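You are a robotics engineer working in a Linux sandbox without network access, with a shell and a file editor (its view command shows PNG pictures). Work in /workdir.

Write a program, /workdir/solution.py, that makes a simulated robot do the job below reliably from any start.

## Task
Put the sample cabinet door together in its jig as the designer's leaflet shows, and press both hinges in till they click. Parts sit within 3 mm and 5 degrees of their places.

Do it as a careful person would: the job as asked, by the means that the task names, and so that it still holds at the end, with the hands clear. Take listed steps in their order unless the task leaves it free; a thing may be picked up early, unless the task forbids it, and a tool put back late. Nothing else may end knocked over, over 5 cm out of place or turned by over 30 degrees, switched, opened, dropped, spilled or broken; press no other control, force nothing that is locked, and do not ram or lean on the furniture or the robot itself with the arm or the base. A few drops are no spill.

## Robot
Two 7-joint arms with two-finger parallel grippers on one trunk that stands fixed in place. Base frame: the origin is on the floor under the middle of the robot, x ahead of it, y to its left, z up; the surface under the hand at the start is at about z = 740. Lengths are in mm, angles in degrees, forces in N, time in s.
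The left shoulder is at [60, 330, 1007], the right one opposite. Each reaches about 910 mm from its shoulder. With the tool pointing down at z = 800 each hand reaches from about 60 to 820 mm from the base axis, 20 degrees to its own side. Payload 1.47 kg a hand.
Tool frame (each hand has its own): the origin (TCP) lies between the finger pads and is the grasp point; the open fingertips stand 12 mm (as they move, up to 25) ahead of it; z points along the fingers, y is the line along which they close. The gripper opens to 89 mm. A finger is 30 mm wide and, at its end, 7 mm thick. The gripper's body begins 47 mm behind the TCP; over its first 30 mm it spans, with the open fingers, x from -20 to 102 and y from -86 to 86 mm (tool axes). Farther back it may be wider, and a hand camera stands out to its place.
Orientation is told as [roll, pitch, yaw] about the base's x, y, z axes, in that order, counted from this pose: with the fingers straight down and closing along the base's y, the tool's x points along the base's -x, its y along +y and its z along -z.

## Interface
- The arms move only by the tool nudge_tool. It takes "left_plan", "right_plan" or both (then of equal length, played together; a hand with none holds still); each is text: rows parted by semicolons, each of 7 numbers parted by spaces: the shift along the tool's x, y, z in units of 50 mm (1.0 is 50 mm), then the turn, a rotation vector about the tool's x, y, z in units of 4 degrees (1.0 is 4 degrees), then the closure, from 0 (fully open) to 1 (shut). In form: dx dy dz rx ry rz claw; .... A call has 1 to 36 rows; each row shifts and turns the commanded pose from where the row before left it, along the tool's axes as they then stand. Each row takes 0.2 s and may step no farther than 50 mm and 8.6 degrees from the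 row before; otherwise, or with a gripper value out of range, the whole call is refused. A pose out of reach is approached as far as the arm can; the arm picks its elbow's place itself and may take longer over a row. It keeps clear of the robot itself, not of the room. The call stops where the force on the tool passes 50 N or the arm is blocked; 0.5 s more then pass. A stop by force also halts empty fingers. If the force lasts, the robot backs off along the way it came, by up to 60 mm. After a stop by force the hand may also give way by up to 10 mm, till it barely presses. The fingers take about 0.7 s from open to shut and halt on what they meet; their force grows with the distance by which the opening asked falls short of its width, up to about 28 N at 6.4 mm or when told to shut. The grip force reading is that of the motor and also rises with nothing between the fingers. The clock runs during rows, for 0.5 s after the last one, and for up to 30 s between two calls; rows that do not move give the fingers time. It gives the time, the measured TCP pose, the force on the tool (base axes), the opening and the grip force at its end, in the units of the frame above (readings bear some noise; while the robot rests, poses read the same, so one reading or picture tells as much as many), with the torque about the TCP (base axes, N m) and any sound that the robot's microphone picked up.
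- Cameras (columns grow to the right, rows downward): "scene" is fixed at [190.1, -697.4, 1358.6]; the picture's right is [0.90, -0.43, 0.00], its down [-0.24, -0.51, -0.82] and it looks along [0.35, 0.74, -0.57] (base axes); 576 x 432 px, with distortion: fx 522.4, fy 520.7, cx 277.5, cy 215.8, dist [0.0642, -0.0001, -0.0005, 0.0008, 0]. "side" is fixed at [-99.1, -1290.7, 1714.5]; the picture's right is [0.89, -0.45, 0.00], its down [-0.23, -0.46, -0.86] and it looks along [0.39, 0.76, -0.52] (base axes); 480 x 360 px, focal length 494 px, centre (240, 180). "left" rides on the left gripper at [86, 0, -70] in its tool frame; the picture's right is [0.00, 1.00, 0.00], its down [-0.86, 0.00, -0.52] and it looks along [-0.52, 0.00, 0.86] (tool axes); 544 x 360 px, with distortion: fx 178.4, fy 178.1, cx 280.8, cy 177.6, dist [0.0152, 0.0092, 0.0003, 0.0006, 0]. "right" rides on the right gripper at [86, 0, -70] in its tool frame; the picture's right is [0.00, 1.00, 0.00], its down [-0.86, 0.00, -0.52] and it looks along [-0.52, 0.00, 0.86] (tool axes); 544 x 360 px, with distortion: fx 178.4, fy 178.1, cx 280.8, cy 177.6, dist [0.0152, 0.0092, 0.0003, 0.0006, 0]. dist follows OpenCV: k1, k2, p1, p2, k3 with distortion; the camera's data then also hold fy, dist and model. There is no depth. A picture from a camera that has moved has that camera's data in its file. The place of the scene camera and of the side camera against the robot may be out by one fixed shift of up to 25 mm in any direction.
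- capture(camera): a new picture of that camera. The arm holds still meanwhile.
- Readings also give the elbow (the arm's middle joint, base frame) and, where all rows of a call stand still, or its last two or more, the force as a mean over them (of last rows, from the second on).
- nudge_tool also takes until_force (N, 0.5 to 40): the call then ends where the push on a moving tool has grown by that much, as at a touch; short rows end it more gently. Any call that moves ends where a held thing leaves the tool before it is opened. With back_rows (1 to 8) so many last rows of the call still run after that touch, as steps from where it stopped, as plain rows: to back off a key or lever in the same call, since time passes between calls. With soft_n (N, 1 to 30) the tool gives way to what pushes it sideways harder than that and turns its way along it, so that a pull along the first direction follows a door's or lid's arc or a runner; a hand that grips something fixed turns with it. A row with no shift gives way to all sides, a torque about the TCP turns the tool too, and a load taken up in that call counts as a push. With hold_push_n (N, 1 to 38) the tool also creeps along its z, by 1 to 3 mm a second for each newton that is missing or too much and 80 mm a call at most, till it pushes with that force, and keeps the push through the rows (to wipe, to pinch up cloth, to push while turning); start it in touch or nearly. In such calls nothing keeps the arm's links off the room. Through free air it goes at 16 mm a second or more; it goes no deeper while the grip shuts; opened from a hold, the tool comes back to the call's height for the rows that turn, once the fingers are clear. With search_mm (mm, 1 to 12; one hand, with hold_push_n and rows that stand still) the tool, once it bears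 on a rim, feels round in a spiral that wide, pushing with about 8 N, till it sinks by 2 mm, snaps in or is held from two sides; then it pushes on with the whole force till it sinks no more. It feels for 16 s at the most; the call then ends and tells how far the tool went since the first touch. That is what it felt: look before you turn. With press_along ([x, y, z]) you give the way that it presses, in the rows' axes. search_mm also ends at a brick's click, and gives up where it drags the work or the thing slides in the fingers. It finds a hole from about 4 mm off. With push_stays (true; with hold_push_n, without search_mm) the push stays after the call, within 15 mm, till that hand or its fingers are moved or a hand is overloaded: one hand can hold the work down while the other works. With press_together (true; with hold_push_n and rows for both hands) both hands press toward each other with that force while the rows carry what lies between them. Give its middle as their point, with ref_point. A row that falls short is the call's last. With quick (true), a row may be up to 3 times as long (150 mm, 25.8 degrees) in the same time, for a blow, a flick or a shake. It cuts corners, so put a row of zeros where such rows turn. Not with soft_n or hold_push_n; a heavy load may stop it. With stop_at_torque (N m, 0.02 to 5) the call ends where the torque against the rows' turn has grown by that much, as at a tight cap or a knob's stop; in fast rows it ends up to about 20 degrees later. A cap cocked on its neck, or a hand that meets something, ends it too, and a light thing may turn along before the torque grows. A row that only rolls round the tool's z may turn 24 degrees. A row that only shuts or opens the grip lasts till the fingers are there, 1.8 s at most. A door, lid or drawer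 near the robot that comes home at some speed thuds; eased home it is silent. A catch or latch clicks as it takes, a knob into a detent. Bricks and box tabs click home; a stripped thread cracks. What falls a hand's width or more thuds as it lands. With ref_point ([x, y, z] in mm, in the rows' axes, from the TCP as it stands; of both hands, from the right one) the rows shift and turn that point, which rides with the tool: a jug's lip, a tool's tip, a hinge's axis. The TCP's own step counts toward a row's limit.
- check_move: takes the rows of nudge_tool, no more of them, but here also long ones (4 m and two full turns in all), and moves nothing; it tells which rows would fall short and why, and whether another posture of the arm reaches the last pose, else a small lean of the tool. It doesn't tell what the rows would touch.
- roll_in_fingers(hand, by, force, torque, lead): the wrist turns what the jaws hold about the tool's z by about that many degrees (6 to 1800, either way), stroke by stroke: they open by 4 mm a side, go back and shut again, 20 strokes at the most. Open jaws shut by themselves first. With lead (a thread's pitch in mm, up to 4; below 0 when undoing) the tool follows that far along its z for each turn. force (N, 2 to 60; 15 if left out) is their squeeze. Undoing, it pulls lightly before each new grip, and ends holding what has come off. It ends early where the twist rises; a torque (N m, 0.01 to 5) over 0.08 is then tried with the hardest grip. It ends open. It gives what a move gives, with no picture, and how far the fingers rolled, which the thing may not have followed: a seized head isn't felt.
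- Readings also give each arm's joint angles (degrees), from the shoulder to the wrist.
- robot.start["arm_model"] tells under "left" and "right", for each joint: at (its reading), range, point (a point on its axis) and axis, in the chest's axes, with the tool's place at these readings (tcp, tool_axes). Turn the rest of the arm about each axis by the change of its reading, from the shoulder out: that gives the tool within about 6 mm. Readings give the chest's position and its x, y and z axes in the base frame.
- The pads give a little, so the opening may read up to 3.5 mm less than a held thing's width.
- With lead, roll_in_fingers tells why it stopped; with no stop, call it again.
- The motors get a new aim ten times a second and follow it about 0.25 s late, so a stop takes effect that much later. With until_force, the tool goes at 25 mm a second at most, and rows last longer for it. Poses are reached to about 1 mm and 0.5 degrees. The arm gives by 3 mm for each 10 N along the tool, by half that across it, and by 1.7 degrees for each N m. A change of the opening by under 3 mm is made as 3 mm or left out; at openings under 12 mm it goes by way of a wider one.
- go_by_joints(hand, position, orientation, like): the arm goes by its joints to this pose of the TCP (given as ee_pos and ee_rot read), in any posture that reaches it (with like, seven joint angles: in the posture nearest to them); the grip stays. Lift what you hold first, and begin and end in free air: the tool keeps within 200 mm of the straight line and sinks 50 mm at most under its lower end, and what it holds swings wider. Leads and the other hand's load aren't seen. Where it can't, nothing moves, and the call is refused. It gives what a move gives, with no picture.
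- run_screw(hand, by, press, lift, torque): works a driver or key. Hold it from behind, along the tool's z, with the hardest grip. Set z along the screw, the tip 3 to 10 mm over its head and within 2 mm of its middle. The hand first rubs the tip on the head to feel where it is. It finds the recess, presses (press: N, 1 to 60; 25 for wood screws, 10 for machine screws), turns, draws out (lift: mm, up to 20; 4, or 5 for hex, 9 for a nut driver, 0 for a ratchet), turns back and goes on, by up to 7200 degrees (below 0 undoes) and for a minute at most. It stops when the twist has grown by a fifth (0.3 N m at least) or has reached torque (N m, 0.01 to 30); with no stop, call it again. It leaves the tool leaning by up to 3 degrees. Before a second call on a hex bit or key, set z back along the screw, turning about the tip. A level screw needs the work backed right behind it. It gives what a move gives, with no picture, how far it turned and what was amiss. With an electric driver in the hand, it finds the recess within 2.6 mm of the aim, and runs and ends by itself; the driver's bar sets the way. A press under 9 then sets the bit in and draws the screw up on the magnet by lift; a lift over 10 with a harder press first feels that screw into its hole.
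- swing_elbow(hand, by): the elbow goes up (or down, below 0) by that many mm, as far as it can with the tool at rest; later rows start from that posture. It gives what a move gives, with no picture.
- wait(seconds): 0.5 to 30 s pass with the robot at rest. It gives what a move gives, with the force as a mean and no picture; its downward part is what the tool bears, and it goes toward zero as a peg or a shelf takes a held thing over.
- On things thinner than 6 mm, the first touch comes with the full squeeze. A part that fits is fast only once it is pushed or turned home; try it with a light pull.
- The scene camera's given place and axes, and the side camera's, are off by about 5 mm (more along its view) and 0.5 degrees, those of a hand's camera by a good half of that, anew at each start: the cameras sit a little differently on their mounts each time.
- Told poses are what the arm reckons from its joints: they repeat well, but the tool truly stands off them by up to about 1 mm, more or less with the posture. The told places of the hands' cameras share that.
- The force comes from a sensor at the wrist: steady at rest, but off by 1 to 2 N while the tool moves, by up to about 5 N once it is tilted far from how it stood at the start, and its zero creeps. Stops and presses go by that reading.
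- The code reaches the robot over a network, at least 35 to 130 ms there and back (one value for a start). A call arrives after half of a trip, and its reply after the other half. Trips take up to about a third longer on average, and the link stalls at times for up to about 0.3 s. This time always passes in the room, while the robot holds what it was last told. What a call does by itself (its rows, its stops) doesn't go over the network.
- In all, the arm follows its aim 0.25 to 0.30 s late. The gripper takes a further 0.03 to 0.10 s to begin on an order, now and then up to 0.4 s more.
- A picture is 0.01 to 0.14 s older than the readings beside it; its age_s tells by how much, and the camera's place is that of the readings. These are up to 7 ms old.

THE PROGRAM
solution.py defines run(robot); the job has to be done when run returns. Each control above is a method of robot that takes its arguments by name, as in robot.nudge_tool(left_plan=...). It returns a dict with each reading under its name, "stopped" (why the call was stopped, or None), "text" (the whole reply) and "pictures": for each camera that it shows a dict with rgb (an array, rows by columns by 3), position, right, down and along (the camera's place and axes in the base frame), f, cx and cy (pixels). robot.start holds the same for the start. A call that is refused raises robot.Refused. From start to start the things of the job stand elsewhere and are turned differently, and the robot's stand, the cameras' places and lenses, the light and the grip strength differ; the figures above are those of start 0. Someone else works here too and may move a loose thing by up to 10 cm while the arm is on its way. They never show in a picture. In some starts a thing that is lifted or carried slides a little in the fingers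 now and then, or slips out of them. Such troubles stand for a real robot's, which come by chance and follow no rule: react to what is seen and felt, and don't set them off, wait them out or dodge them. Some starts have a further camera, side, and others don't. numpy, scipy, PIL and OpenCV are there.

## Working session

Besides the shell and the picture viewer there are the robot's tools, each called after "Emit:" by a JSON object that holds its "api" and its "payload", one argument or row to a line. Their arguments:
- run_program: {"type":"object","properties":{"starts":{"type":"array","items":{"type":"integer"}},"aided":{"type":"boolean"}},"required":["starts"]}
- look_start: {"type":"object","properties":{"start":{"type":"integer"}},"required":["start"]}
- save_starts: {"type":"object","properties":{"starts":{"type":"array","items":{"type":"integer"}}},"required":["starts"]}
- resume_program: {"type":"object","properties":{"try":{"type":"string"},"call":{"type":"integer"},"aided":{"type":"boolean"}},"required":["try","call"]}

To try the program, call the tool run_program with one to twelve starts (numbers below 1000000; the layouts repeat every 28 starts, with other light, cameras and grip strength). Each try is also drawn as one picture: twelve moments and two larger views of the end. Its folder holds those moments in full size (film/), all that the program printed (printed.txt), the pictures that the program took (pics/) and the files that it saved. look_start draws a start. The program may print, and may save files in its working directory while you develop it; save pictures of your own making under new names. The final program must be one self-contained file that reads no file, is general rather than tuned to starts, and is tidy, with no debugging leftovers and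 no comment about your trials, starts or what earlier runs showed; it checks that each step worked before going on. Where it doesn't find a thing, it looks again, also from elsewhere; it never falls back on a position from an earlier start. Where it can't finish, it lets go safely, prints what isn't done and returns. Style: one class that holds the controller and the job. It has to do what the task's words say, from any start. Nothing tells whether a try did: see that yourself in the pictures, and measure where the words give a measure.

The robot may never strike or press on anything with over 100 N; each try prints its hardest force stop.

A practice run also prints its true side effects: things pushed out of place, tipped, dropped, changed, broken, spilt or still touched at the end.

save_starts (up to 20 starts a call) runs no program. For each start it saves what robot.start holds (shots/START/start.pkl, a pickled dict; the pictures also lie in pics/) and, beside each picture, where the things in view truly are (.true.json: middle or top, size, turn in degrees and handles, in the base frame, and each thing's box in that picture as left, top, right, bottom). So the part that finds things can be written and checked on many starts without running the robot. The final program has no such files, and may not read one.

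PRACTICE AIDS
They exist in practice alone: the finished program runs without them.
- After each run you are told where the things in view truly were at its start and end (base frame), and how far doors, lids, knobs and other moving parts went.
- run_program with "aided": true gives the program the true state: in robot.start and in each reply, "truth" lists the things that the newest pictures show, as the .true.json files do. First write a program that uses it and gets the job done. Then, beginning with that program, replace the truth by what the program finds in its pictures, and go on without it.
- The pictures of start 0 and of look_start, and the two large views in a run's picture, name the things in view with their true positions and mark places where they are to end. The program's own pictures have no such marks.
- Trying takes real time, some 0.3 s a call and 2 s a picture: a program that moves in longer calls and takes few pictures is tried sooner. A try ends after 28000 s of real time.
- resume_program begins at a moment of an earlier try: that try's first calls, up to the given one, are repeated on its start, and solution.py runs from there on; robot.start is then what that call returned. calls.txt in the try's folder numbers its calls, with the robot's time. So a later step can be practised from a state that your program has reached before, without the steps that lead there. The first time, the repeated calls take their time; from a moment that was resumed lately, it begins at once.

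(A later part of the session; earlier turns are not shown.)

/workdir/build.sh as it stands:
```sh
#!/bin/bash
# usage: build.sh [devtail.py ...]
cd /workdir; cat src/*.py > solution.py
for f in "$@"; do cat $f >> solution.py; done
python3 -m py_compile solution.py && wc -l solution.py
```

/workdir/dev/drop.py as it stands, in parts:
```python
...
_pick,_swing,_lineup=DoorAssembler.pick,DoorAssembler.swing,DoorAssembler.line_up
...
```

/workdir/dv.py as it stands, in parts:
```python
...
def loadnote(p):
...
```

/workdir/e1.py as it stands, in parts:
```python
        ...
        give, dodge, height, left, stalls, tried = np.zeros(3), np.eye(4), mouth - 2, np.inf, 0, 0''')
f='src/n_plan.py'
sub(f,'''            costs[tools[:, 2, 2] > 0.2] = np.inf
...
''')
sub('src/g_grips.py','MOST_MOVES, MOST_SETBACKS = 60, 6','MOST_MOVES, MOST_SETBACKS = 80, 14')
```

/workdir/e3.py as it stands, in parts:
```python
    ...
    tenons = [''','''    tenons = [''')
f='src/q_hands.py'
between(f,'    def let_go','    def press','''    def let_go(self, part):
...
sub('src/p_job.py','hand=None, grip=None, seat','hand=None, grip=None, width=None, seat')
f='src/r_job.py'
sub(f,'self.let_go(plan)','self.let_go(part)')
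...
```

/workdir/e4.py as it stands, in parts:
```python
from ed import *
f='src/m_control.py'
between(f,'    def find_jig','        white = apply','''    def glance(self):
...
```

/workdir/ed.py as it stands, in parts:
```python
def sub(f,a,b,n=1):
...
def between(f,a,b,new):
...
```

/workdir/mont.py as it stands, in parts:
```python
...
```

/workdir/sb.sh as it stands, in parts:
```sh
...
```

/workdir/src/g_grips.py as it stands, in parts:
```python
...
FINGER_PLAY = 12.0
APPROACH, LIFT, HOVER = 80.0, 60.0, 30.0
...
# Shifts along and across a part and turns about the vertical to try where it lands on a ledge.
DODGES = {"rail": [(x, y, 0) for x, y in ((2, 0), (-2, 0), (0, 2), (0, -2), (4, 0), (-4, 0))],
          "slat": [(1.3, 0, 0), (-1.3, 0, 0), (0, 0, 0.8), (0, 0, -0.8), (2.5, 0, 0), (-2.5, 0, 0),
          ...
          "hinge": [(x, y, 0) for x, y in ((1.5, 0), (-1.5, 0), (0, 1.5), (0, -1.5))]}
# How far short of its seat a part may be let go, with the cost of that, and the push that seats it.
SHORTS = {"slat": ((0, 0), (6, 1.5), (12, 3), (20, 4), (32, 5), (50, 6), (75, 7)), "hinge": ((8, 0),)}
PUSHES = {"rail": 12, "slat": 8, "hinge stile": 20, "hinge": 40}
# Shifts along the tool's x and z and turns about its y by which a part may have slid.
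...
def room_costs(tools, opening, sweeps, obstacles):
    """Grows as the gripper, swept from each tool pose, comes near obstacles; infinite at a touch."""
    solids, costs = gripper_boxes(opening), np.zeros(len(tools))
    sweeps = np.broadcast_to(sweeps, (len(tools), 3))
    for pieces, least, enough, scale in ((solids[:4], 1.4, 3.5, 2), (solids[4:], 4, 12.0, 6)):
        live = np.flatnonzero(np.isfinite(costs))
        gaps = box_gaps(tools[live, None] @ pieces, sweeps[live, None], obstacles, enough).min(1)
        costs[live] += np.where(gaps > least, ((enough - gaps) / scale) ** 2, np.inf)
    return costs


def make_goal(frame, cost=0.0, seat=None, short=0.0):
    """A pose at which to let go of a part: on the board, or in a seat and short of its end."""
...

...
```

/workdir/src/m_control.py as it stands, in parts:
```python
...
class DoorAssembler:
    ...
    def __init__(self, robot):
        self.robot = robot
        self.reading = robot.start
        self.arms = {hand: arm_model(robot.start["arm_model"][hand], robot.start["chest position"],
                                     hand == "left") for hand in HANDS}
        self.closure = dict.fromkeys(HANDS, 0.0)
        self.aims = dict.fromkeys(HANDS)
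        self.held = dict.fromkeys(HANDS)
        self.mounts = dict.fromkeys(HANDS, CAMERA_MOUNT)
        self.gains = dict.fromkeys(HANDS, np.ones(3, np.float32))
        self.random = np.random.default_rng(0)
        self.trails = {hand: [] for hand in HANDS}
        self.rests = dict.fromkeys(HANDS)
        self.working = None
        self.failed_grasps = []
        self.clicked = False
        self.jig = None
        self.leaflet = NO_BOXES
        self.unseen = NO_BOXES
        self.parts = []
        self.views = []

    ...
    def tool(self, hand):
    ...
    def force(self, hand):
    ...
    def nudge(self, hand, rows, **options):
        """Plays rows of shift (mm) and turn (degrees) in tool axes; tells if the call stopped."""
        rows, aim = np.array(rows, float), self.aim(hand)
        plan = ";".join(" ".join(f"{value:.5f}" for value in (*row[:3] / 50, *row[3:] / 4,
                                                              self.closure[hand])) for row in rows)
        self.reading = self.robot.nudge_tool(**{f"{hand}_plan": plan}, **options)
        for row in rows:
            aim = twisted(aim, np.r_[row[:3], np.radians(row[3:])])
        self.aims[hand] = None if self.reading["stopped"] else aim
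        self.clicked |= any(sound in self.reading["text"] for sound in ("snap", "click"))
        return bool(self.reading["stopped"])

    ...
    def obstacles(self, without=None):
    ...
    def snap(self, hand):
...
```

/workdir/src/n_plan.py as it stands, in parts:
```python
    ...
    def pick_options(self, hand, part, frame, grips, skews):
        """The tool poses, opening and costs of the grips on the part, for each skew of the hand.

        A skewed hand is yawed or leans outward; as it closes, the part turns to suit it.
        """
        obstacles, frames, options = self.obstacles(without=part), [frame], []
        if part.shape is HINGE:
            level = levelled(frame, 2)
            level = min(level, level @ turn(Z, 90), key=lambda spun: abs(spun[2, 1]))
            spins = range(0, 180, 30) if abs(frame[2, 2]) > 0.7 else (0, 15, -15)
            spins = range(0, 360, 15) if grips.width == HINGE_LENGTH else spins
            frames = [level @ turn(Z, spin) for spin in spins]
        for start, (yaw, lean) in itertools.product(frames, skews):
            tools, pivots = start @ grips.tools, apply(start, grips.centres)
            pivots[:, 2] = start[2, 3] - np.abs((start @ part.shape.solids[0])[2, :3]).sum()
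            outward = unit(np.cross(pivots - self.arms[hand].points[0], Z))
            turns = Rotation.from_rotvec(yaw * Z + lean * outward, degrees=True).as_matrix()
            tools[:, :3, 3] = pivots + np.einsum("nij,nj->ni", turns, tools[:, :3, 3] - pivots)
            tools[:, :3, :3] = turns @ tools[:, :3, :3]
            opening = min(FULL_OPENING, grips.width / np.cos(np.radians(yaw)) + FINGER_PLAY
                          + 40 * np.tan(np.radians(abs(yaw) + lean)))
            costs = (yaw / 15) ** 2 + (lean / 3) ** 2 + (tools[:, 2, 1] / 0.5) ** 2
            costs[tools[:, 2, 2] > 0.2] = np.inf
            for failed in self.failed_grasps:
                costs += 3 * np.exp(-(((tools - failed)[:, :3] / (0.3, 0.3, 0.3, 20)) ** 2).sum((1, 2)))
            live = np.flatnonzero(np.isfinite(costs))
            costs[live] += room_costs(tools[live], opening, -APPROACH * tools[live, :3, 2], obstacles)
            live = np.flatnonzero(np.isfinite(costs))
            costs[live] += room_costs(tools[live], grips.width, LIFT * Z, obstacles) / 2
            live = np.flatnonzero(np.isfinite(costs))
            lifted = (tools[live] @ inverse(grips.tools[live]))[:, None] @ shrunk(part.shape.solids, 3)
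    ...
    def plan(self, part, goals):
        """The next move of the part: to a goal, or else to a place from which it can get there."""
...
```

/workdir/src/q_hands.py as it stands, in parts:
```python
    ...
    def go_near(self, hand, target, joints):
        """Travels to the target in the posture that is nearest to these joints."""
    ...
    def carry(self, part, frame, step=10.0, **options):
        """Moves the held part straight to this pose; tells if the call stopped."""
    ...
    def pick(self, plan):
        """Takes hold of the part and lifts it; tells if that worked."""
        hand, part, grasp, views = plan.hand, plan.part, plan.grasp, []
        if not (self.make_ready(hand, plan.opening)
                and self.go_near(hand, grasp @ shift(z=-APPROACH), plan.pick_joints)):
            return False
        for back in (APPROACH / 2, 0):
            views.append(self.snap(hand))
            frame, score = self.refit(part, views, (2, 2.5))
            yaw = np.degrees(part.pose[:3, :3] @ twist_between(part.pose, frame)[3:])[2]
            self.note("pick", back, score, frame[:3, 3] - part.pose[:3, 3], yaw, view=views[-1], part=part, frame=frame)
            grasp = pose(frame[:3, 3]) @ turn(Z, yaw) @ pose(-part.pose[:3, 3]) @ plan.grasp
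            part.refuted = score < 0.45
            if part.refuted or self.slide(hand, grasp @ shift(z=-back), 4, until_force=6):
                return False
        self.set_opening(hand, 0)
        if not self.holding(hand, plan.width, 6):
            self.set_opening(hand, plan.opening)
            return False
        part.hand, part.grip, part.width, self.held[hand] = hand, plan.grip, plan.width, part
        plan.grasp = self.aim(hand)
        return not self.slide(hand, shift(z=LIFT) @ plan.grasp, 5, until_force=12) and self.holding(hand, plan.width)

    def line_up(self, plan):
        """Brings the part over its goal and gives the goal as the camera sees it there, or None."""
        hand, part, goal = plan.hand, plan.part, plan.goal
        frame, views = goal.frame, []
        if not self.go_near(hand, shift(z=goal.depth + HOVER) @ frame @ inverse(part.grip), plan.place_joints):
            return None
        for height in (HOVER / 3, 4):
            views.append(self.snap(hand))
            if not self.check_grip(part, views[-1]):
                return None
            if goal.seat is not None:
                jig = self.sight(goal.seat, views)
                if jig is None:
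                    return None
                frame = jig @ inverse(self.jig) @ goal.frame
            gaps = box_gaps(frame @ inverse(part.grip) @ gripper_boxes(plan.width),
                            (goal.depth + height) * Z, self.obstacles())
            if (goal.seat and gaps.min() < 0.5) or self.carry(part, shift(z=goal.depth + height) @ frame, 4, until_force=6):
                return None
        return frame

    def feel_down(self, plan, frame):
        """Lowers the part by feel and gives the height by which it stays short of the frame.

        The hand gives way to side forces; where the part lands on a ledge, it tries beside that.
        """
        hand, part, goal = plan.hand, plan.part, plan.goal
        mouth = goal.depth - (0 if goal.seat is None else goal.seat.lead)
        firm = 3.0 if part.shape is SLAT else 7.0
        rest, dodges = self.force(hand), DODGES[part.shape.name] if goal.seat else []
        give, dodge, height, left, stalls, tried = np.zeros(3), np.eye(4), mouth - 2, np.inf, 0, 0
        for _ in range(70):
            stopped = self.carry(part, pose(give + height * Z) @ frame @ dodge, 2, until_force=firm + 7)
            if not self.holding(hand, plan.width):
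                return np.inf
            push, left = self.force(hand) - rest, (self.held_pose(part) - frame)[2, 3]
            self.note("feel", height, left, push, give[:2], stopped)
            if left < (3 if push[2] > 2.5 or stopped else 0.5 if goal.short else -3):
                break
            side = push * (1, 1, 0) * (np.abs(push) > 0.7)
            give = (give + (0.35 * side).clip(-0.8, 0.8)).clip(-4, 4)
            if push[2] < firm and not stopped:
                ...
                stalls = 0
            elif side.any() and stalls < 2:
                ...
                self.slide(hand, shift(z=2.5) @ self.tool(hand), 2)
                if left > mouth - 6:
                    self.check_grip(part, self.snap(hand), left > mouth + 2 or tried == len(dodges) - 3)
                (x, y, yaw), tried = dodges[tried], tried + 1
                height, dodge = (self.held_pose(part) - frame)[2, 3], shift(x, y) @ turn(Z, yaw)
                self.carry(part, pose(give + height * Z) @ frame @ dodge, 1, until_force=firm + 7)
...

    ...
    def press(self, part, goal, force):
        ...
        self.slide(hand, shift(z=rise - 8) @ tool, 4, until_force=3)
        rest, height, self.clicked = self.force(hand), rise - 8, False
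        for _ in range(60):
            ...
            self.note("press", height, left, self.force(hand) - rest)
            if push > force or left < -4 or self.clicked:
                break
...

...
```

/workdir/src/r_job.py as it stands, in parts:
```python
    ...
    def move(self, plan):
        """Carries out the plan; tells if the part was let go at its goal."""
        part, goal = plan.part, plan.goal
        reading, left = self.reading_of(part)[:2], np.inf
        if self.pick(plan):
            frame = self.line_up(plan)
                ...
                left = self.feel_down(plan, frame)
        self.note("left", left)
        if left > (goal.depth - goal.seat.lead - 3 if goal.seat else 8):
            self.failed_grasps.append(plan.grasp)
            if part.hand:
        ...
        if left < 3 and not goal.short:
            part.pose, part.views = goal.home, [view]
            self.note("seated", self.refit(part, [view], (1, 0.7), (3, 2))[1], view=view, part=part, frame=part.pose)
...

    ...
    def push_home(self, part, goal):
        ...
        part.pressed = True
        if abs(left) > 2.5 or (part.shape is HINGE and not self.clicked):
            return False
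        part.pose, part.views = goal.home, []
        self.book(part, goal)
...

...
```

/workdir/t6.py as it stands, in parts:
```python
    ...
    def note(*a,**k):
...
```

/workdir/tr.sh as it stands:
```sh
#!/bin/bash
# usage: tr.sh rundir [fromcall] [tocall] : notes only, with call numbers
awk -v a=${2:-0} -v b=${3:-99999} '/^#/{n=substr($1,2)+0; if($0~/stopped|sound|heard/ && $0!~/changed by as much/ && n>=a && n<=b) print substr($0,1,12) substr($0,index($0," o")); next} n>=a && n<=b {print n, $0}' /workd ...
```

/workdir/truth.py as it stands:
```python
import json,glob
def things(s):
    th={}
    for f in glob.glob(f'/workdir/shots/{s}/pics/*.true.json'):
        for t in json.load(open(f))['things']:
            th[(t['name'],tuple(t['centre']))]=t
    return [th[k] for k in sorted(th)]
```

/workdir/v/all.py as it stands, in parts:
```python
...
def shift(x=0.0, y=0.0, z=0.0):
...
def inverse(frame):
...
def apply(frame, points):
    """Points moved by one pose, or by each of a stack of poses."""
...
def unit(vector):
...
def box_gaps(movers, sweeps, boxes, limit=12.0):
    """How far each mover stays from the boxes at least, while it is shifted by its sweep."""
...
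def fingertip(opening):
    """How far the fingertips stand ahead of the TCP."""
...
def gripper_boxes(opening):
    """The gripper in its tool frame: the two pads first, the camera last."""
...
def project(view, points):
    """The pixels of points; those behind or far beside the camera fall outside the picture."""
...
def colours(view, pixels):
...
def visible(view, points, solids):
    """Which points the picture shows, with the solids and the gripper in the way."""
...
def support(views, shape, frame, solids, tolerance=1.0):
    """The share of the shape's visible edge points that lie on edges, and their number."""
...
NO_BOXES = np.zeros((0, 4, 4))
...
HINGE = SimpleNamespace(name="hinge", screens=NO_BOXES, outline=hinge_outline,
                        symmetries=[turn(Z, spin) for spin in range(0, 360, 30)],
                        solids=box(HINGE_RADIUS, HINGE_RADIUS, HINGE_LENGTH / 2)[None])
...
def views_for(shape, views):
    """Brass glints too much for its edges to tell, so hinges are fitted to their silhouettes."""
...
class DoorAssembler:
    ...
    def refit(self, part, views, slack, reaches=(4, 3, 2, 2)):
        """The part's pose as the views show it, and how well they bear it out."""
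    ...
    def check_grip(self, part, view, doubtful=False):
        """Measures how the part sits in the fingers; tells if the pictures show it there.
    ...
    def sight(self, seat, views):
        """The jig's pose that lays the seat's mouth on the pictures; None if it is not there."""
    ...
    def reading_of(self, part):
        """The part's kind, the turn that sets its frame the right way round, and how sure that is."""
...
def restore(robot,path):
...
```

View /workdir/v/a.png

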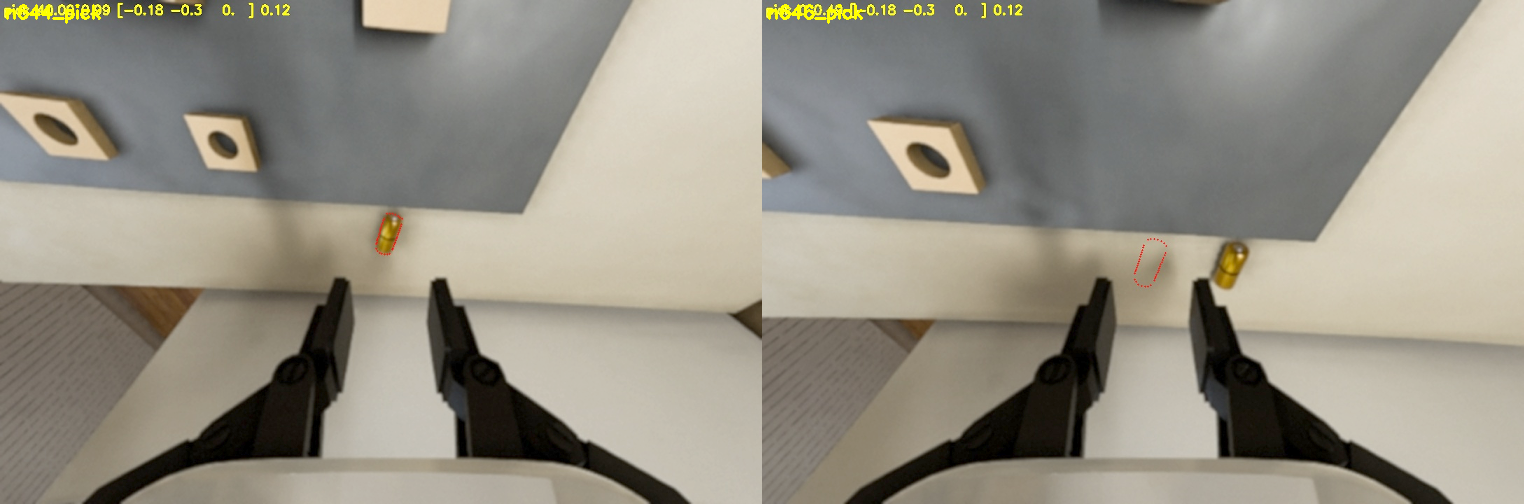

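```bash
cd /workdir && cat > t7.py <<'E'
exec(open('dv.py').read())
R=[]
for f in sorted(glob.glob('runs/02[38]*/n*_pick.pkl')):
    v,sh,fr,scr=loadnote(f)
    s,c=support(views_for(sh,[v]),sh,fr,scr,1.5); R.append((s,c,sh.name,f))
R.sort()
for r in R[:14]: print('%.2f'%r[0],*r[1:])
print(len(R),min(r[1] for r in R))
E
python3 t7.py
python3 - <<'E'
from ed import *
f='src/g_grips.py'
between(f,'DODGES =','# How far short','''DODGES = {"rail": [(1.5, 0, 0), (-1.5, 0, 0), (0, 2, 0), (0, -2, 0), (3, 0, 0), (-3, 0, 0),
                   (0, 4, 0), (0, -4, 0), (5, 0, 0), (-5, 0, 0)],
          "slat": [(1.3, 0, 0), (-1.3, 0, 0), (0, 0, 0.8), (0, 0, -0.8), (2.5, 0, 0), (-2.5, 0, 0),
                   (1.3, 1.5, 0.8), (-1.3, -1.5, 0.8), (1.3, -1.5, -0.8), (-1.3, 1.5, -0.8)],
          "hinge stile": [(1.3, 0, 0), (-1.3, 0, 0), (0, 0, 0.5), (0, 0, -0.5), (0, 2, 0), (0, -2, 0),
                          (2.6, 0, 0), (-2.6, 0, 0)],
          "hinge": [(0, 1.6, 0), (0, -1.6, 0), (1.6, 0, 0), (-1.6, 0, 0), (0, 3.2, 0), (0, -3.2, 0),
                    (2.5, 2, 0), (-2.5, -2, 0), (2.5, -2, 0), (-2.5, 2, 0)]}
''')
sub(f,'''SHORTS = {"slat": ((0, 0), (6, 1.5), (12, 3), (20, 4), (32, 5), (50, 6), (75, 7)), "hinge": ((8, 0),)}''',
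'''SHORTS = {"slat": ((0, 0), (6, 1.5), (12, 3), (20, 4), (32, 5), (50, 6), (75, 7)),
          "hinge": ((5, 0), (8, 2))}''')
f='src/n_plan.py'
sub(f,'''            live = np.flatnonzero(np.isfinite(costs))
            costs[live] += room_costs(tools[live], grips.width + FINGER_PLAY, (goal.depth + HOVER) * Z,
                                      obstacles)
''','''            for opening in (grips.width + FINGER_PLAY, grips.width):
                live = np.flatnonzero(np.isfinite(costs))
                costs[live] = np.maximum(costs[live], goal.cost + room_costs(
                    tools[live], opening, (goal.depth + HOVER) * Z, obstacles))
''')
sub(f,'''            costs = (yaw / 15) ** 2 + (lean / 3) ** 2 + (tools[:, 2, 1] / 0.5) ** 2
''','''            late = (fingertip(grips.width) - fingertip(opening - FINGER_PLAY)) / (0.6 * half_height)
            costs = (yaw / 15) ** 2 + (lean / 3) ** 2 + (tools[:, 2, 1] / 0.5) ** 2 + late ** 4
''')
sub(f,'''            pivots[:, 2] = start[2, 3] - np.abs((start @ part.shape.solids[0])[2, :3]).sum()
''','''            half_height = np.abs((start @ part.shape.solids[0])[2, :3]).sum()
            pivots[:, 2] = start[2, 3] - half_height
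''')
sub(f,'''        A skewed hand is yawed or leans outward; as it closes, the part turns to suit it.
''','''        A skewed hand is yawed or leans outward; as it closes, the part turns to suit it. It meets
        the part while its fingertips are still drawn back, and so may ride over a flat one.
''')
f='src/m_control.py'
sub(f,'self.clicked = False','self.clicks = []')
sub(f,'''        self.clicked |= any(sound in self.reading["text"] for sound in ("snap", "click"))
''','''        if any(sound in self.reading["text"] for sound in ("snap", "click")):
            self.clicks.append(self.tool(hand)[:3, 3])
''')
f='src/q_hands.py'
sub(f,'''            part.refuted = score < 0.45
''','''            part.refuted = score < 0.45 or self.refit(part, views[-1:], (2, 2.5))[1] < 0.3
''')
between(f,'    def line_up','    def feel_down','''    def line_up(self, plan):
        """Brings the part over its goal and gives the goal as the camera sees it there, or None."""
        hand, part, goal = plan.hand, plan.part, plan.goal
        jig, views = self.jig, []
        if not self.go_near(hand, shift(z=goal.depth + HOVER) @ goal.frame @ inverse(part.grip), plan.place_joints):
            return None
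        for height in (HOVER / 3, 4):
            views.append(self.snap(hand))
            if not self.check_grip(part, views[-1]):
                return None
            if goal.seat is not None:
                jig, plan.goal = self.sight(goal.seat, views), self.clear_goal(part, goal)
                if jig is None or plan.goal is None:
                    plan.goal = goal
                    return None
            frame = jig @ inverse(self.jig) @ plan.goal.frame
            if self.carry(part, shift(z=plan.goal.depth + height) @ frame, 4, until_force=6):
                return None
        return frame

    def clear_goal(self, part, goal):
        """The goal, or the lowest above it, that the gripper has room for as it now holds the part."""
        seat, gripper = goal.seat, inverse(part.grip) @ gripper_boxes(part.width)
        for short in np.arange(goal.short, seat.depth - seat.lead - 4):
            raised = make_goal(goal.home, goal.cost, seat, short)
            if box_gaps(raised.frame @ gripper, (raised.depth + 4) * Z, self.obstacles()).min() > 0.5:
                return raised
        return None

''')
sub(f,'''                if left > mouth - 6:
                    self.check_grip(part, self.snap(hand), left > mouth + 2 or tried == len(dodges) - 3)
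''','''                if left > mouth - 6:
                    self.check_grip(part, self.snap(hand), left > mouth + 2 or tried == len(dodges) - 3)
                    give = np.zeros(3)
''')
sub(f,'for _ in range(70):','for _ in range(90):')
sub(f,'rest, height, self.clicked = self.force(hand), rise - 8, False','rest, height, heard = self.force(hand), rise - 8, len(self.clicks)')
sub(f,'left < -4 or self.clicked:','left < -6 or len(self.clicks) > heard:')
f='src/r_job.py'
sub(f,'''        part, goal = plan.part, plan.goal
        reading, left = self.reading_of(part)[:2], np.inf
''','''        part, reading, left = plan.part, self.reading_of(plan.part)[:2], np.inf
''')
sub(f,'''        self.note("left", left)
        if left >''','''        self.note("left", left)
        goal = plan.goal
        if left >''')
sub(f,'part.pose, part.views = goal.home, [view]','part.pose, part.views = frame, [view]')
sub(f,'''        if abs(left) > 2.5 or (part.shape is HINGE and not self.clicked):
            return False
''','''        clicked = any(np.linalg.norm(click - goal.home[:3, 3]) < 70 for click in self.clicks)
        if not (clicked and abs(left) < 6 if part.shape is HINGE else abs(left) < 2.5):
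            return False
''')
E
grep -n "clicked" src/*.py; grep -h "press" runs/028_start4[34]/trace.txt | tail -32 | cut -c1-100
```

```text
0.00 42 hinge runs/028_start46/n646_pick.pkl
0.08 92 rail runs/023_start39/n047_pick.pkl
0.08 107 slat runs/023_start34/n913_pick.pkl
0.16 132 slat runs/023_start34/n607_pick.pkl
0.32 99 slat runs/023_start34/n656_pick.pkl
0.36 84 rail runs/023_start36/n480_pick.pkl
0.40 82 rail runs/023_start36/n310_pick.pkl
0.40 84 rail runs/023_start36/n352_pick.pkl
0.41 90 slat runs/023_start34/n505_pick.pkl
0.42 84 rail runs/023_start36/n524_pick.pkl
0.42 129 slat runs/023_start34/n704_pick.pkl
0.44 86 rail runs/023_start36/n436_pick.pkl
0.44 86 rail runs/023_start36/n394_pick.pkl
0.45 129 slat runs/023_start34/n808_pick.pkl
466 26
src/r_job.py:67:        clicked = any(np.linalg.norm(click - goal.home[:3, 3]) < 70 for click in self.clicks)
src/r_job.py:68:        if not (clicked and abs(left) < 6 if part.shape is HINGE else abs(left) < 2.5):
   > press 3.50 3.83 [-0.2 -0.1  0. ]
   > press 0.50 0.83 [-0.3 -0.2 -0.2]
   > press -2.50 0.53 [ 0.2 -0.1  4.5]
   > press -5.50 0.53 [-0.5 -0.5  7.9]
   > press -8.50 0.33 [-0.6 -1.3 11.6]
   > pressed 0.33
   > press 14.62 14.22 [0. 0. 0.]
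   > press 11.62 10.92 [ 0.2 -0.4 -0.1]
   > press 8.62 9.02 [ 0.4  0.3 -0.1]
   > press 5.62 5.02 [ 0.4  0.  -0.1]
   > press 2.62 1.92 [0.2 0.1 0.5]
   > press -0.38 1.12 [0.7 0.1 3.5]
   > press -3.38 1.32 [-0.3  0.7  7.1]
   > press -6.38 1.32 [-0.7  0.7 10.1]
   > press -9.38 1.22 [-1.   1.  12.7]
   > press -12.38 1.22 [-1.1  0.6 16.1]
   > press -15.38 0.82 [-1.2  1.7 20.3]
   > press -18.38 0.12 [-1.8  2.5 23.1]
   > pressed 0.12
   > press 14.11 13.63 [0. 0. 0.]
   > press 11.11 10.63 [ 0.   0.4 -0.1]
   > press 8.11 7.83 [ 0.3  0.3 -0.1]
   > press 5.11 4.33 [ 0.   0.4 -0.2]
   > press 2.11 1.93 [ 0.3  0.4 -0.1]
   > press -0.89 1.33 [-0.2  0.2  3. ]
   > press -3.89 1.23 [-0.4 -0.2  6.3]
   > press -6.89 1.13 [-0.7  0.   9.5]
   > press -9.89 0.93 [-1.2 -0.4 13.5]
   > press -12.89 1.13 [-1.6 -0.8 17. ]
   > press -15.89 1.13 [-1.6 -1.  20.6]
   > press -18.89 0.23 [-1.9 -1.  23.5]
   > pressed 0.23
```

```bash
cd /workdir && cat > t7.py <<'E'
exec(open('dv.py').read())
ims=[];seen=set()
for d in sorted(glob.glob('runs/02[0-8]_start*'))[::-1]:
    s=int(d.split('start')[1])
    C=sorted(glob.glob(d+'/ck*.pkl'))
    if s in seen or not C: continue
    try: A,_=restore(None,C[0])
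    except Exception as e: print(d,e); continue
    seen.add(s)
    L=A.leaflet[0]
    g=np.stack(np.meshgrid(np.linspace(1,-1,300),np.linspace(1,-1,220)),-1)
    P=apply(L,np.dstack([-np.ones(g.shape[:2]),g]).reshape(-1,3))
    v=max(A.views,key=lambda v:visible(v,P[::97],NO_BOXES).mean()*min(1,abs(unit(L[:3,0])@unit(v.camera[:3,3]-L[:3,3]))+.3))
    im=colours(v,project(v,P).reshape(220,300,2)); im=np.clip(im[...,::-1],0,255).astype(np.uint8).copy(); cv2.putText(im,str(s),(5,20),0,.6,(0,0,255),2); ims.append(im)
print(sorted(seen))
n=6; ims+=[ims[0]*0]*(-len(ims)%n)
cv2.imwrite('v/a.png',np.vstack([np.hstack(ims[i:i+n]) for i in range(0,len(ims),n)]))
E
python3 t7.py
```

```text
[0, 1, 3, 4, 5, 12, 19, 21, 22, 30, 33, 34, 35, 36, 37, 38, 39, 41, 42, 43, 44, 45, 46]
```

View /workdir/v/a.png

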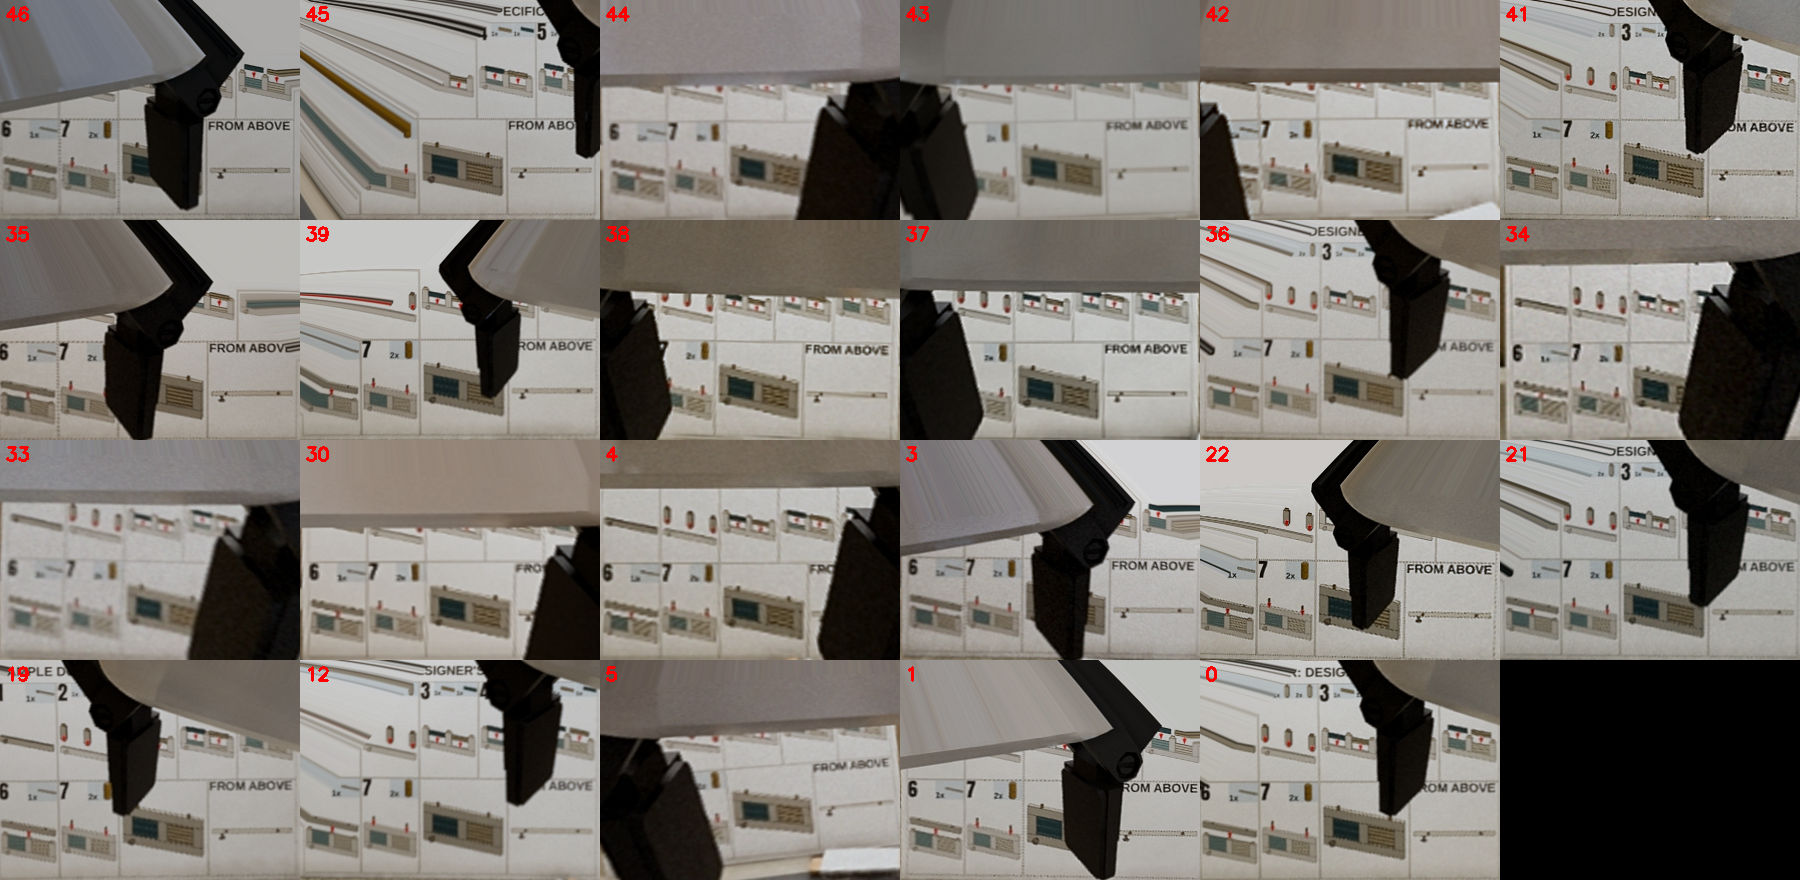

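```bash
cd /workdir && ./build.sh dev/log.py
```

```text
2530 solution.py
```

Emit:
{"api": "run_program", "payload": {
  "starts": [48,51,52,53,54,55],
  "aided": true
}}

```text
start 48: the program ran to its end; ended at 766 s after 486 calls; force stops 0; side effects: none; picture: runs/029_start48/film.png
truly, at the start (base frame, mm): end rail middle [696.0, -110.0, 760.0], turned 152.0 degrees; middle rail middle [437.0, -188.0, 758.0], turned 175.0 degrees; end rail middle [724.0, -24.0, 760.0], turned -89.0 degrees; beadboard slat middle [485.0, 330.0, 769.0], turned -90.0 degrees; beadboard slat middle [593.0, 330.0, 769.0], turned -90.0 degrees; beadboard slat middle [755.0, 330.0, 769.0], turned -90.0 degrees; beadboard slat middle [539.0, 330.0, 769.0], turned -90.0 degrees; beadboard slat middle [647.0, 330.0, 769.0], turned -90.0 degrees; beadboard slat middle [701.0, 330.0, 769.0], turned -90.0 degrees; hinge stile middle [495.0, 20.0, 771.0], turned -89.0 degrees; barrel hinge middle [543.0, -173.0, 756.0], turned 109.0 degrees; barrel hinge middle [675.0, -348.0, 756.0], turned 21.0 degrees; knob stile middle [600.0, 20.0, 771.0], turned -90.0 degrees; door kit board middle [625.0, 20.0, 756.0], turned -90.0 degrees
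truly, at the end (base frame, mm): end rail middle [615.0, 198.0, 847.0], turned -90.0 degrees; middle rail middle [615.0, 20.0, 847.0], turned 90.0 degrees; end rail middle [615.0, -158.0, 847.0], turned 90.0 degrees; beadboard slat middle [615.0, 108.0, 846.0], turned -90.0 degrees; beadboard slat middle [615.0, 110.0, 806.0], turned -90.0 degrees; beadboard slat middle [615.0, 109.0, 886.0], turned -90.0 degrees; beadboard slat middle [616.0, -70.0, 886.0], turned -90.0 degrees; beadboard slat middle [615.0, -70.0, 846.0], turned -90.0 degrees; beadboard slat middle [615.0, -68.0, 806.0], turned -90.0 degrees; hinge stile middle [615.0, 20.0, 923.0], turned -90.0 degrees; barrel hinge middle [616.0, -110.0, 947.0], turned -169.0 degrees; barrel hinge middle [615.0, 150.0, 947.0], turned -169.0 degrees
truly, parts that move: drink can ring pull turns from 0 (shut) to 100 (open) degrees: -0 at the start, -0 to -0 on the way, -0 at the end
The door is assembled.

start 51: the program ran to its end; ended at 910 s after 534 calls; force stops 0; side effects: none; picture: runs/029_start51/film.png
truly, at the start (base frame, mm): end rail middle [745.0, -40.0, 760.0], turned -26.0 degrees; middle rail middle [543.0, -329.0, 768.0], turned 109.0 degrees; end rail middle [728.0, -176.0, 760.0], turned 115.0 degrees; beadboard slat middle [485.0, 330.0, 769.0], turned -90.0 degrees; beadboard slat middle [593.0, 330.0, 769.0], turned -90.0 degrees; beadboard slat middle [755.0, 330.0, 769.0], turned -90.0 degrees; beadboard slat middle [539.0, 330.0, 769.0], turned -90.0 degrees; beadboard slat middle [647.0, 330.0, 769.0], turned -90.0 degrees; beadboard slat middle [701.0, 330.0, 769.0], turned -90.0 degrees; hinge stile middle [495.0, 20.0, 771.0], turned -89.0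 degrees; barrel hinge middle [432.0, -119.0, 751.0], turned 150.0 degrees; barrel hinge middle [572.0, -204.0, 756.0], turned 96.0 degrees; knob stile middle [600.0, 20.0, 771.0], turned -90.0 degrees; door kit board middle [625.0, 20.0, 756.0], turned -90.0 degrees
truly, at the end (base frame, mm): end rail middle [615.0, -158.0, 847.0], turned 90.0 degrees; middle rail middle [616.0, 20.0, 847.0], turned 90.0 degrees; end rail middle [616.0, 197.0, 847.0], turned -90.0 degrees; beadboard slat middle [616.0, 108.0, 886.0], turned -90.0 degrees; beadboard slat middle [616.0, 109.0, 806.0], turned -90.0 degrees; beadboard slat middle [616.0, 108.0, 846.0], turned -90.0 degrees; beadboard slat middle [616.0, -69.0, 886.0], turned -90.0 degrees; beadboard slat middle [616.0, -70.0, 846.0], turned -90.0 degrees; beadboard slat middle [615.0, -68.0, 806.0], turned -90.0 degrees; hinge stile middle [616.0, 20.0, 923.0], turned -90.0 degrees; barrel hinge middle [616.0, -110.0, 947.0], turned 148.0 degrees; barrel hinge middle [616.0, 150.0, 947.0], turned 161.0 degrees
truly, parts that move: drink can ring pull turns from 0 (shut) to 100 (open) degrees: -0 at the start, -0 to -0 on the way, -0 at the end
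The door is assembled.

start 52: the program ran to its end; ended at 746 s after 487 calls; force stops 0; side effects: none; picture: runs/029_start52/film.png
truly, at the start (base frame, mm): end rail middle [453.0, -358.0, 760.0], turned 54.0 degrees; middle rail middle [725.0, -128.0, 760.0], turned 179.0 degrees; end rail middle [775.0, -273.0, 760.0], turned 1.0 degrees; beadboard slat middle [485.0, 330.0, 769.0], turned -90.0 degrees; beadboard slat middle [593.0, 330.0, 769.0], turned -90.0 degrees; beadboard slat middle [755.0, 330.0, 769.0], turned -90.0 degrees; beadboard slat middle [539.0, 330.0, 769.0], turned -90.0 degrees; beadboard slat middle [647.0, 330.0, 769.0], turned -90.0 degrees; beadboard slat middle [701.0, 330.0, 769.0], turned -90.0 degrees; hinge stile middle [482.0, 1.0, 771.0], turned 96.0 degrees; barrel hinge middle [475.0, -283.0, 756.0], turned 63.0 degrees; barrel hinge middle [709.0, -14.0, 756.0], turned -34.0 degrees; knob stile middle [600.0, 20.0, 771.0], turned -90.0 degrees; door kit board middle [625.0, 20.0, 756.0], turned -90.0 degrees
truly, at the end (base frame, mm): end rail middle [616.0, -158.0, 847.0], turned 90.0 degrees; middle rail middle [616.0, 20.0, 847.0], turned -90.0 degrees; end rail middle [616.0, 197.0, 847.0], turned -90.0 degrees; beadboard slat middle [615.0, 108.0, 846.0], turned -90.0 degrees; beadboard slat middle [615.0, 108.0, 806.0], turned -90.0 degrees; beadboard slat middle [615.0, 108.0, 886.0], turned -90.0 degrees; beadboard slat middle [615.0, -70.0, 886.0], turned -90.0 degrees; beadboard slat middle [615.0, -70.0, 846.0], turned -90.0 degrees; beadboard slat middle [615.0, -69.0, 806.0], turned -90.0 degrees; hinge stile middle [615.0, 20.0, 923.0], turned 90.0 degrees; barrel hinge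 middle [615.0, 150.0, 947.0], turned -180.0 degrees; barrel hinge middle [615.0, -110.0, 947.0], turned 167.0 degrees
The door is assembled.

start 53: the program ran to its end; ended at 803 s after 504 calls; force stops 0; side effects: none; picture: runs/029_start53/film.png
truly, at the start (base frame, mm): end rail middle [698.0, -188.0, 760.0], turned -36.0 degrees; middle rail middle [760.0, -203.0, 760.0], turned 166.0 degrees; end rail middle [689.0, -65.0, 760.0], turned 52.0 degrees; beadboard slat middle [485.0, 280.0, 769.0], turned -90.0 degrees; beadboard slat middle [593.0, 280.0, 769.0], turned -90.0 degrees; beadboard slat middle [755.0, 280.0, 769.0], turned -90.0 degrees; beadboard slat middle [539.0, 280.0, 769.0], turned -90.0 degrees; beadboard slat middle [647.0, 280.0, 769.0], turned -90.0 degrees; beadboard slat middle [701.0, 280.0, 769.0], turned -90.0 degrees; hinge stile middle [476.0, -59.0, 771.0], turned -83.0 degrees; barrel hinge middle [615.0, -409.0, 756.0], turned 93.0 degrees; barrel hinge middle [641.0, -323.0, 756.0], turned 133.0 degrees; knob stile middle [600.0, -30.0, 771.0], turned -90.0 degrees; door kit board middle [625.0, -30.0, 756.0], turned -90.0 degrees
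truly, at the end (base frame, mm): end rail middle [615.0, -207.0, 847.0], turned 90.0 degrees; middle rail middle [615.0, -30.0, 847.0], turned -90.0 degrees; end rail middle [614.0, 147.0, 847.0], turned -90.0 degrees; beadboard slat middle [615.0, 59.0, 846.0], turned -90.0 degrees; beadboard slat middle [615.0, 59.0, 806.0], turned -90.0 degrees; beadboard slat middle [615.0, 59.0, 886.0], turned -90.0 degrees; beadboard slat middle [615.0, -119.0, 886.0], turned 90.0 degrees; beadboard slat middle [615.0, -118.0, 846.0], turned -90.0 degrees; beadboard slat middle [615.0, -118.0, 806.0], turned -90.0 degrees; hinge stile middle [615.0, -30.0, 923.0], turned -90.0 degrees; barrel hinge middle [615.0, -160.0, 947.0], turned 168.0 degrees; barrel hinge middle [614.0, 100.0, 947.0], turned 177.0 degrees
truly, parts that move: drink can ring pull turns from 0 (shut) to 100 (open) degrees: -0 at the start, -0 to -0 on the way, -0 at the end
The door is assembled.

start 54: the program ran to its end; ended at 2005 s after 1050 calls; force stops 0; side effects: none; picture: runs/029_start54/film.png
truly, at the start (base frame, mm): end rail middle [590.0, -393.0, 767.0], turned -78.0 degrees; middle rail middle [389.0, -169.0, 759.0], turned -156.0 degrees; end rail middle [615.0, -428.0, 812.0], turned 10.0 degrees; beadboard slat middle [435.0, 280.0, 769.0], turned -90.0 degrees; beadboard slat middle [543.0, 280.0, 769.0], turned -90.0 degrees; beadboard slat middle [705.0, 280.0, 769.0], turned -90.0 degrees; beadboard slat middle [489.0, 280.0, 769.0], turned -90.0 degrees; beadboard slat middle [597.0, 280.0, 769.0], turned -90.0 degrees; beadboard slat middle [651.0, 280.0, 769.0], turned -90.0 degrees; hinge stile middle [445.0, -30.0, 771.0], turned -89.0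 degrees; barrel hinge middle [685.0, -237.0, 756.0], turned -162.0 degrees; barrel hinge middle [593.0, -282.0, 756.0], turned 121.0 degrees; knob stile middle [550.0, -30.0, 771.0], turned -90.0 degrees; door kit board middle [575.0, -30.0, 756.0], turned -90.0 degrees
truly, at the end (base frame, mm): end rail middle [565.0, 148.0, 847.0], turned -90.0 degrees; middle rail middle [565.0, -29.0, 847.0], turned 90.0 degrees; end rail middle [565.0, -208.0, 847.0], turned 90.0 degrees; beadboard slat middle [565.0, 60.0, 886.0], turned -90.0 degrees; beadboard slat middle [565.0, 59.0, 846.0], turned -90.0 degrees; beadboard slat middle [565.0, 60.0, 806.0], turned -90.0 degrees; beadboard slat middle [594.0, -53.0, 769.0], turned 88.0 degrees; beadboard slat middle [565.0, -120.0, 846.0], turned -90.0 degrees; beadboard slat middle [565.0, -117.0, 806.0], turned -90.0 degrees; hinge stile middle [445.0, -30.0, 771.0], turned -89.0 degrees; barrel hinge middle [685.0, -237.0, 756.0], turned -162.0 degrees; barrel hinge middle [676.0, -169.0, 756.0], turned 120.0 degrees
truly, parts that move: drink can ring pull turns from 0 (shut) to 100 (open) degrees: -0 at the start, -0 to -0 on the way, -0 at the end
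Not in place: the cream slat of row 3, the hinge stile, the left hinge, the right hinge

start 55: the program ran to its end; ended at 857 s after 515 calls; force stops 0; side effects: none; picture: runs/029_start55/film.png
truly, at the start (base frame, mm): end rail middle [712.0, -21.0, 760.0], turned -22.0 degrees; middle rail middle [679.0, -206.0, 760.0], turned 167.0 degrees; end rail middle [602.0, -316.0, 780.0], turned -18.0 degrees; beadboard slat middle [485.0, 280.0, 769.0], turned -90.0 degrees; beadboard slat middle [593.0, 280.0, 769.0], turned -90.0 degrees; beadboard slat middle [755.0, 280.0, 769.0], turned -90.0 degrees; beadboard slat middle [539.0, 280.0, 769.0], turned -90.0 degrees; beadboard slat middle [647.0, 280.0, 769.0], turned -90.0 degrees; beadboard slat middle [701.0, 280.0, 769.0], turned -90.0 degrees; hinge stile middle [522.0, -17.0, 771.0], turned -87.0 degrees; barrel hinge middle [650.0, -381.0, 756.0], turned 40.0 degrees; barrel hinge middle [432.0, -105.0, 751.0], turned 174.0 degrees; knob stile middle [600.0, -30.0, 771.0], turned -90.0 degrees; door kit board middle [625.0, -30.0, 756.0], turned -90.0 degrees
truly, at the end (base frame, mm): end rail middle [615.0, 148.0, 847.0], turned -90.0 degrees; middle rail middle [615.0, -29.0, 847.0], turned 89.0 degrees; end rail middle [615.0, -207.0, 847.0], turned 90.0 degrees; beadboard slat middle [616.0, 59.0, 846.0], turned -90.0 degrees; beadboard slat middle [616.0, 59.0, 806.0], turned -90.0 degrees; beadboard slat middle [616.0, 59.0, 886.0], turned -90.0 degrees; beadboard slat middle [615.0, -119.0, 846.0], turned 90.0 degrees; beadboard slat middle [615.0, -118.0, 886.0], turned -90.0 degrees; beadboard slat middle [615.0, -118.0, 806.0], turned -90.0 degrees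; hinge stile middle [615.0, -29.0, 923.0], turned -90.0 degrees; barrel hinge middle [615.0, -159.0, 947.0], turned -164.0 degrees; barrel hinge middle [615.0, 101.0, 947.0], turned 178.0 degrees
truly, parts that move: drink can ring pull turns from 0 (shut) to 100 (open) degrees: -0 at the start, -0 to -0 on the way, -0 at the end
The door is assembled.
```

```bash
cd /workdir; ./sb.sh 029 2 90
```

```text
== 029_start48
    135 -- refused go_by_joints it found no way there; nothing moved
== 029_start51
    31 FALSE hinge [432. -120. 747.] 3.56
73 right rail the right end rail 3.05  | pick 40.00 0.92 [1.09 0.15 1.6 ] -0.11 | pick 0 0.48 [1.09 0.15 1.6 ] -0.11
    103 FALSE hinge [433. -120. 747.] 4.00
== 029_start52
    451 -- refused go_by_joints it found no way there; nothing moved
== 029_start53
    295 -- refused go_by_joints it found no way there; nothing moved
    466 -- refused go_by_joints it found no way there; nothing moved
== 029_start54
137 right rail the middle rail 2.84  | pick 0 0.94 [0.19 0.52 0.23] 0.34 |  o5.6 : the held thing left the tool
362 left slat the cream slat of row 3 2.85  | pick 0 0.97 [0.01 0.91 1.76] -0.04 |  o0.0 [37 36 -2 65 9 73 -56] dq 3 stopped (left hand): the held thing left the tool
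    408 shove slat [0. 30. 0.] right
411  | shove slat [0. 30. 0.] right
    451 FALSE slat [595. -81. 768.] 27.70
451  | stocked 12 1s
    491 FALSE slat [595. -81. 768.] 27.67
491  | stocked 12 1s
    530 FALSE slat [595. -81. 768.] 27.96
530  | stocked 12 1s
    571 FALSE slat [595. -81. 768.] 28.07
571  | stocked 12 1s
    610 FALSE slat [595. -81. 768.] 28.09
610  | stocked 12 1s
    650 FALSE slat [595. -81. 768.] 27.75
650  | stocked 12 1s
    690 FALSE slat [595. -81. 768.] 27.91
690  | stocked 12 1s
    731 FALSE slat [593. -82. 768.] 28.79
731  | stocked 12 1s
    771 FALSE slat [593. -80. 769.] 26.83
771  | stocked 12 1s
    812 FALSE slat [595. -81. 768.] 27.86
812  | stocked 12 1s
    852 FALSE slat [595. -81. 768.] 28.10
852  | stocked 12 1s
    892 FALSE slat [595. -81. 768.] 28.09
892  | stocked 12 1s
    930 FALSE slat [595. -81. 768.] 28.27
930  | stocked 12 1s
    970 FALSE slat [595. -81. 768.] 28.15
970  | stocked 12 1s
    1008 FALSE slat [594. -81. 767.] 28.27
1008  | stocked 12 1s
    1049 FALSE slat [596. -82. 768.] 29.21
== 029_start55
```

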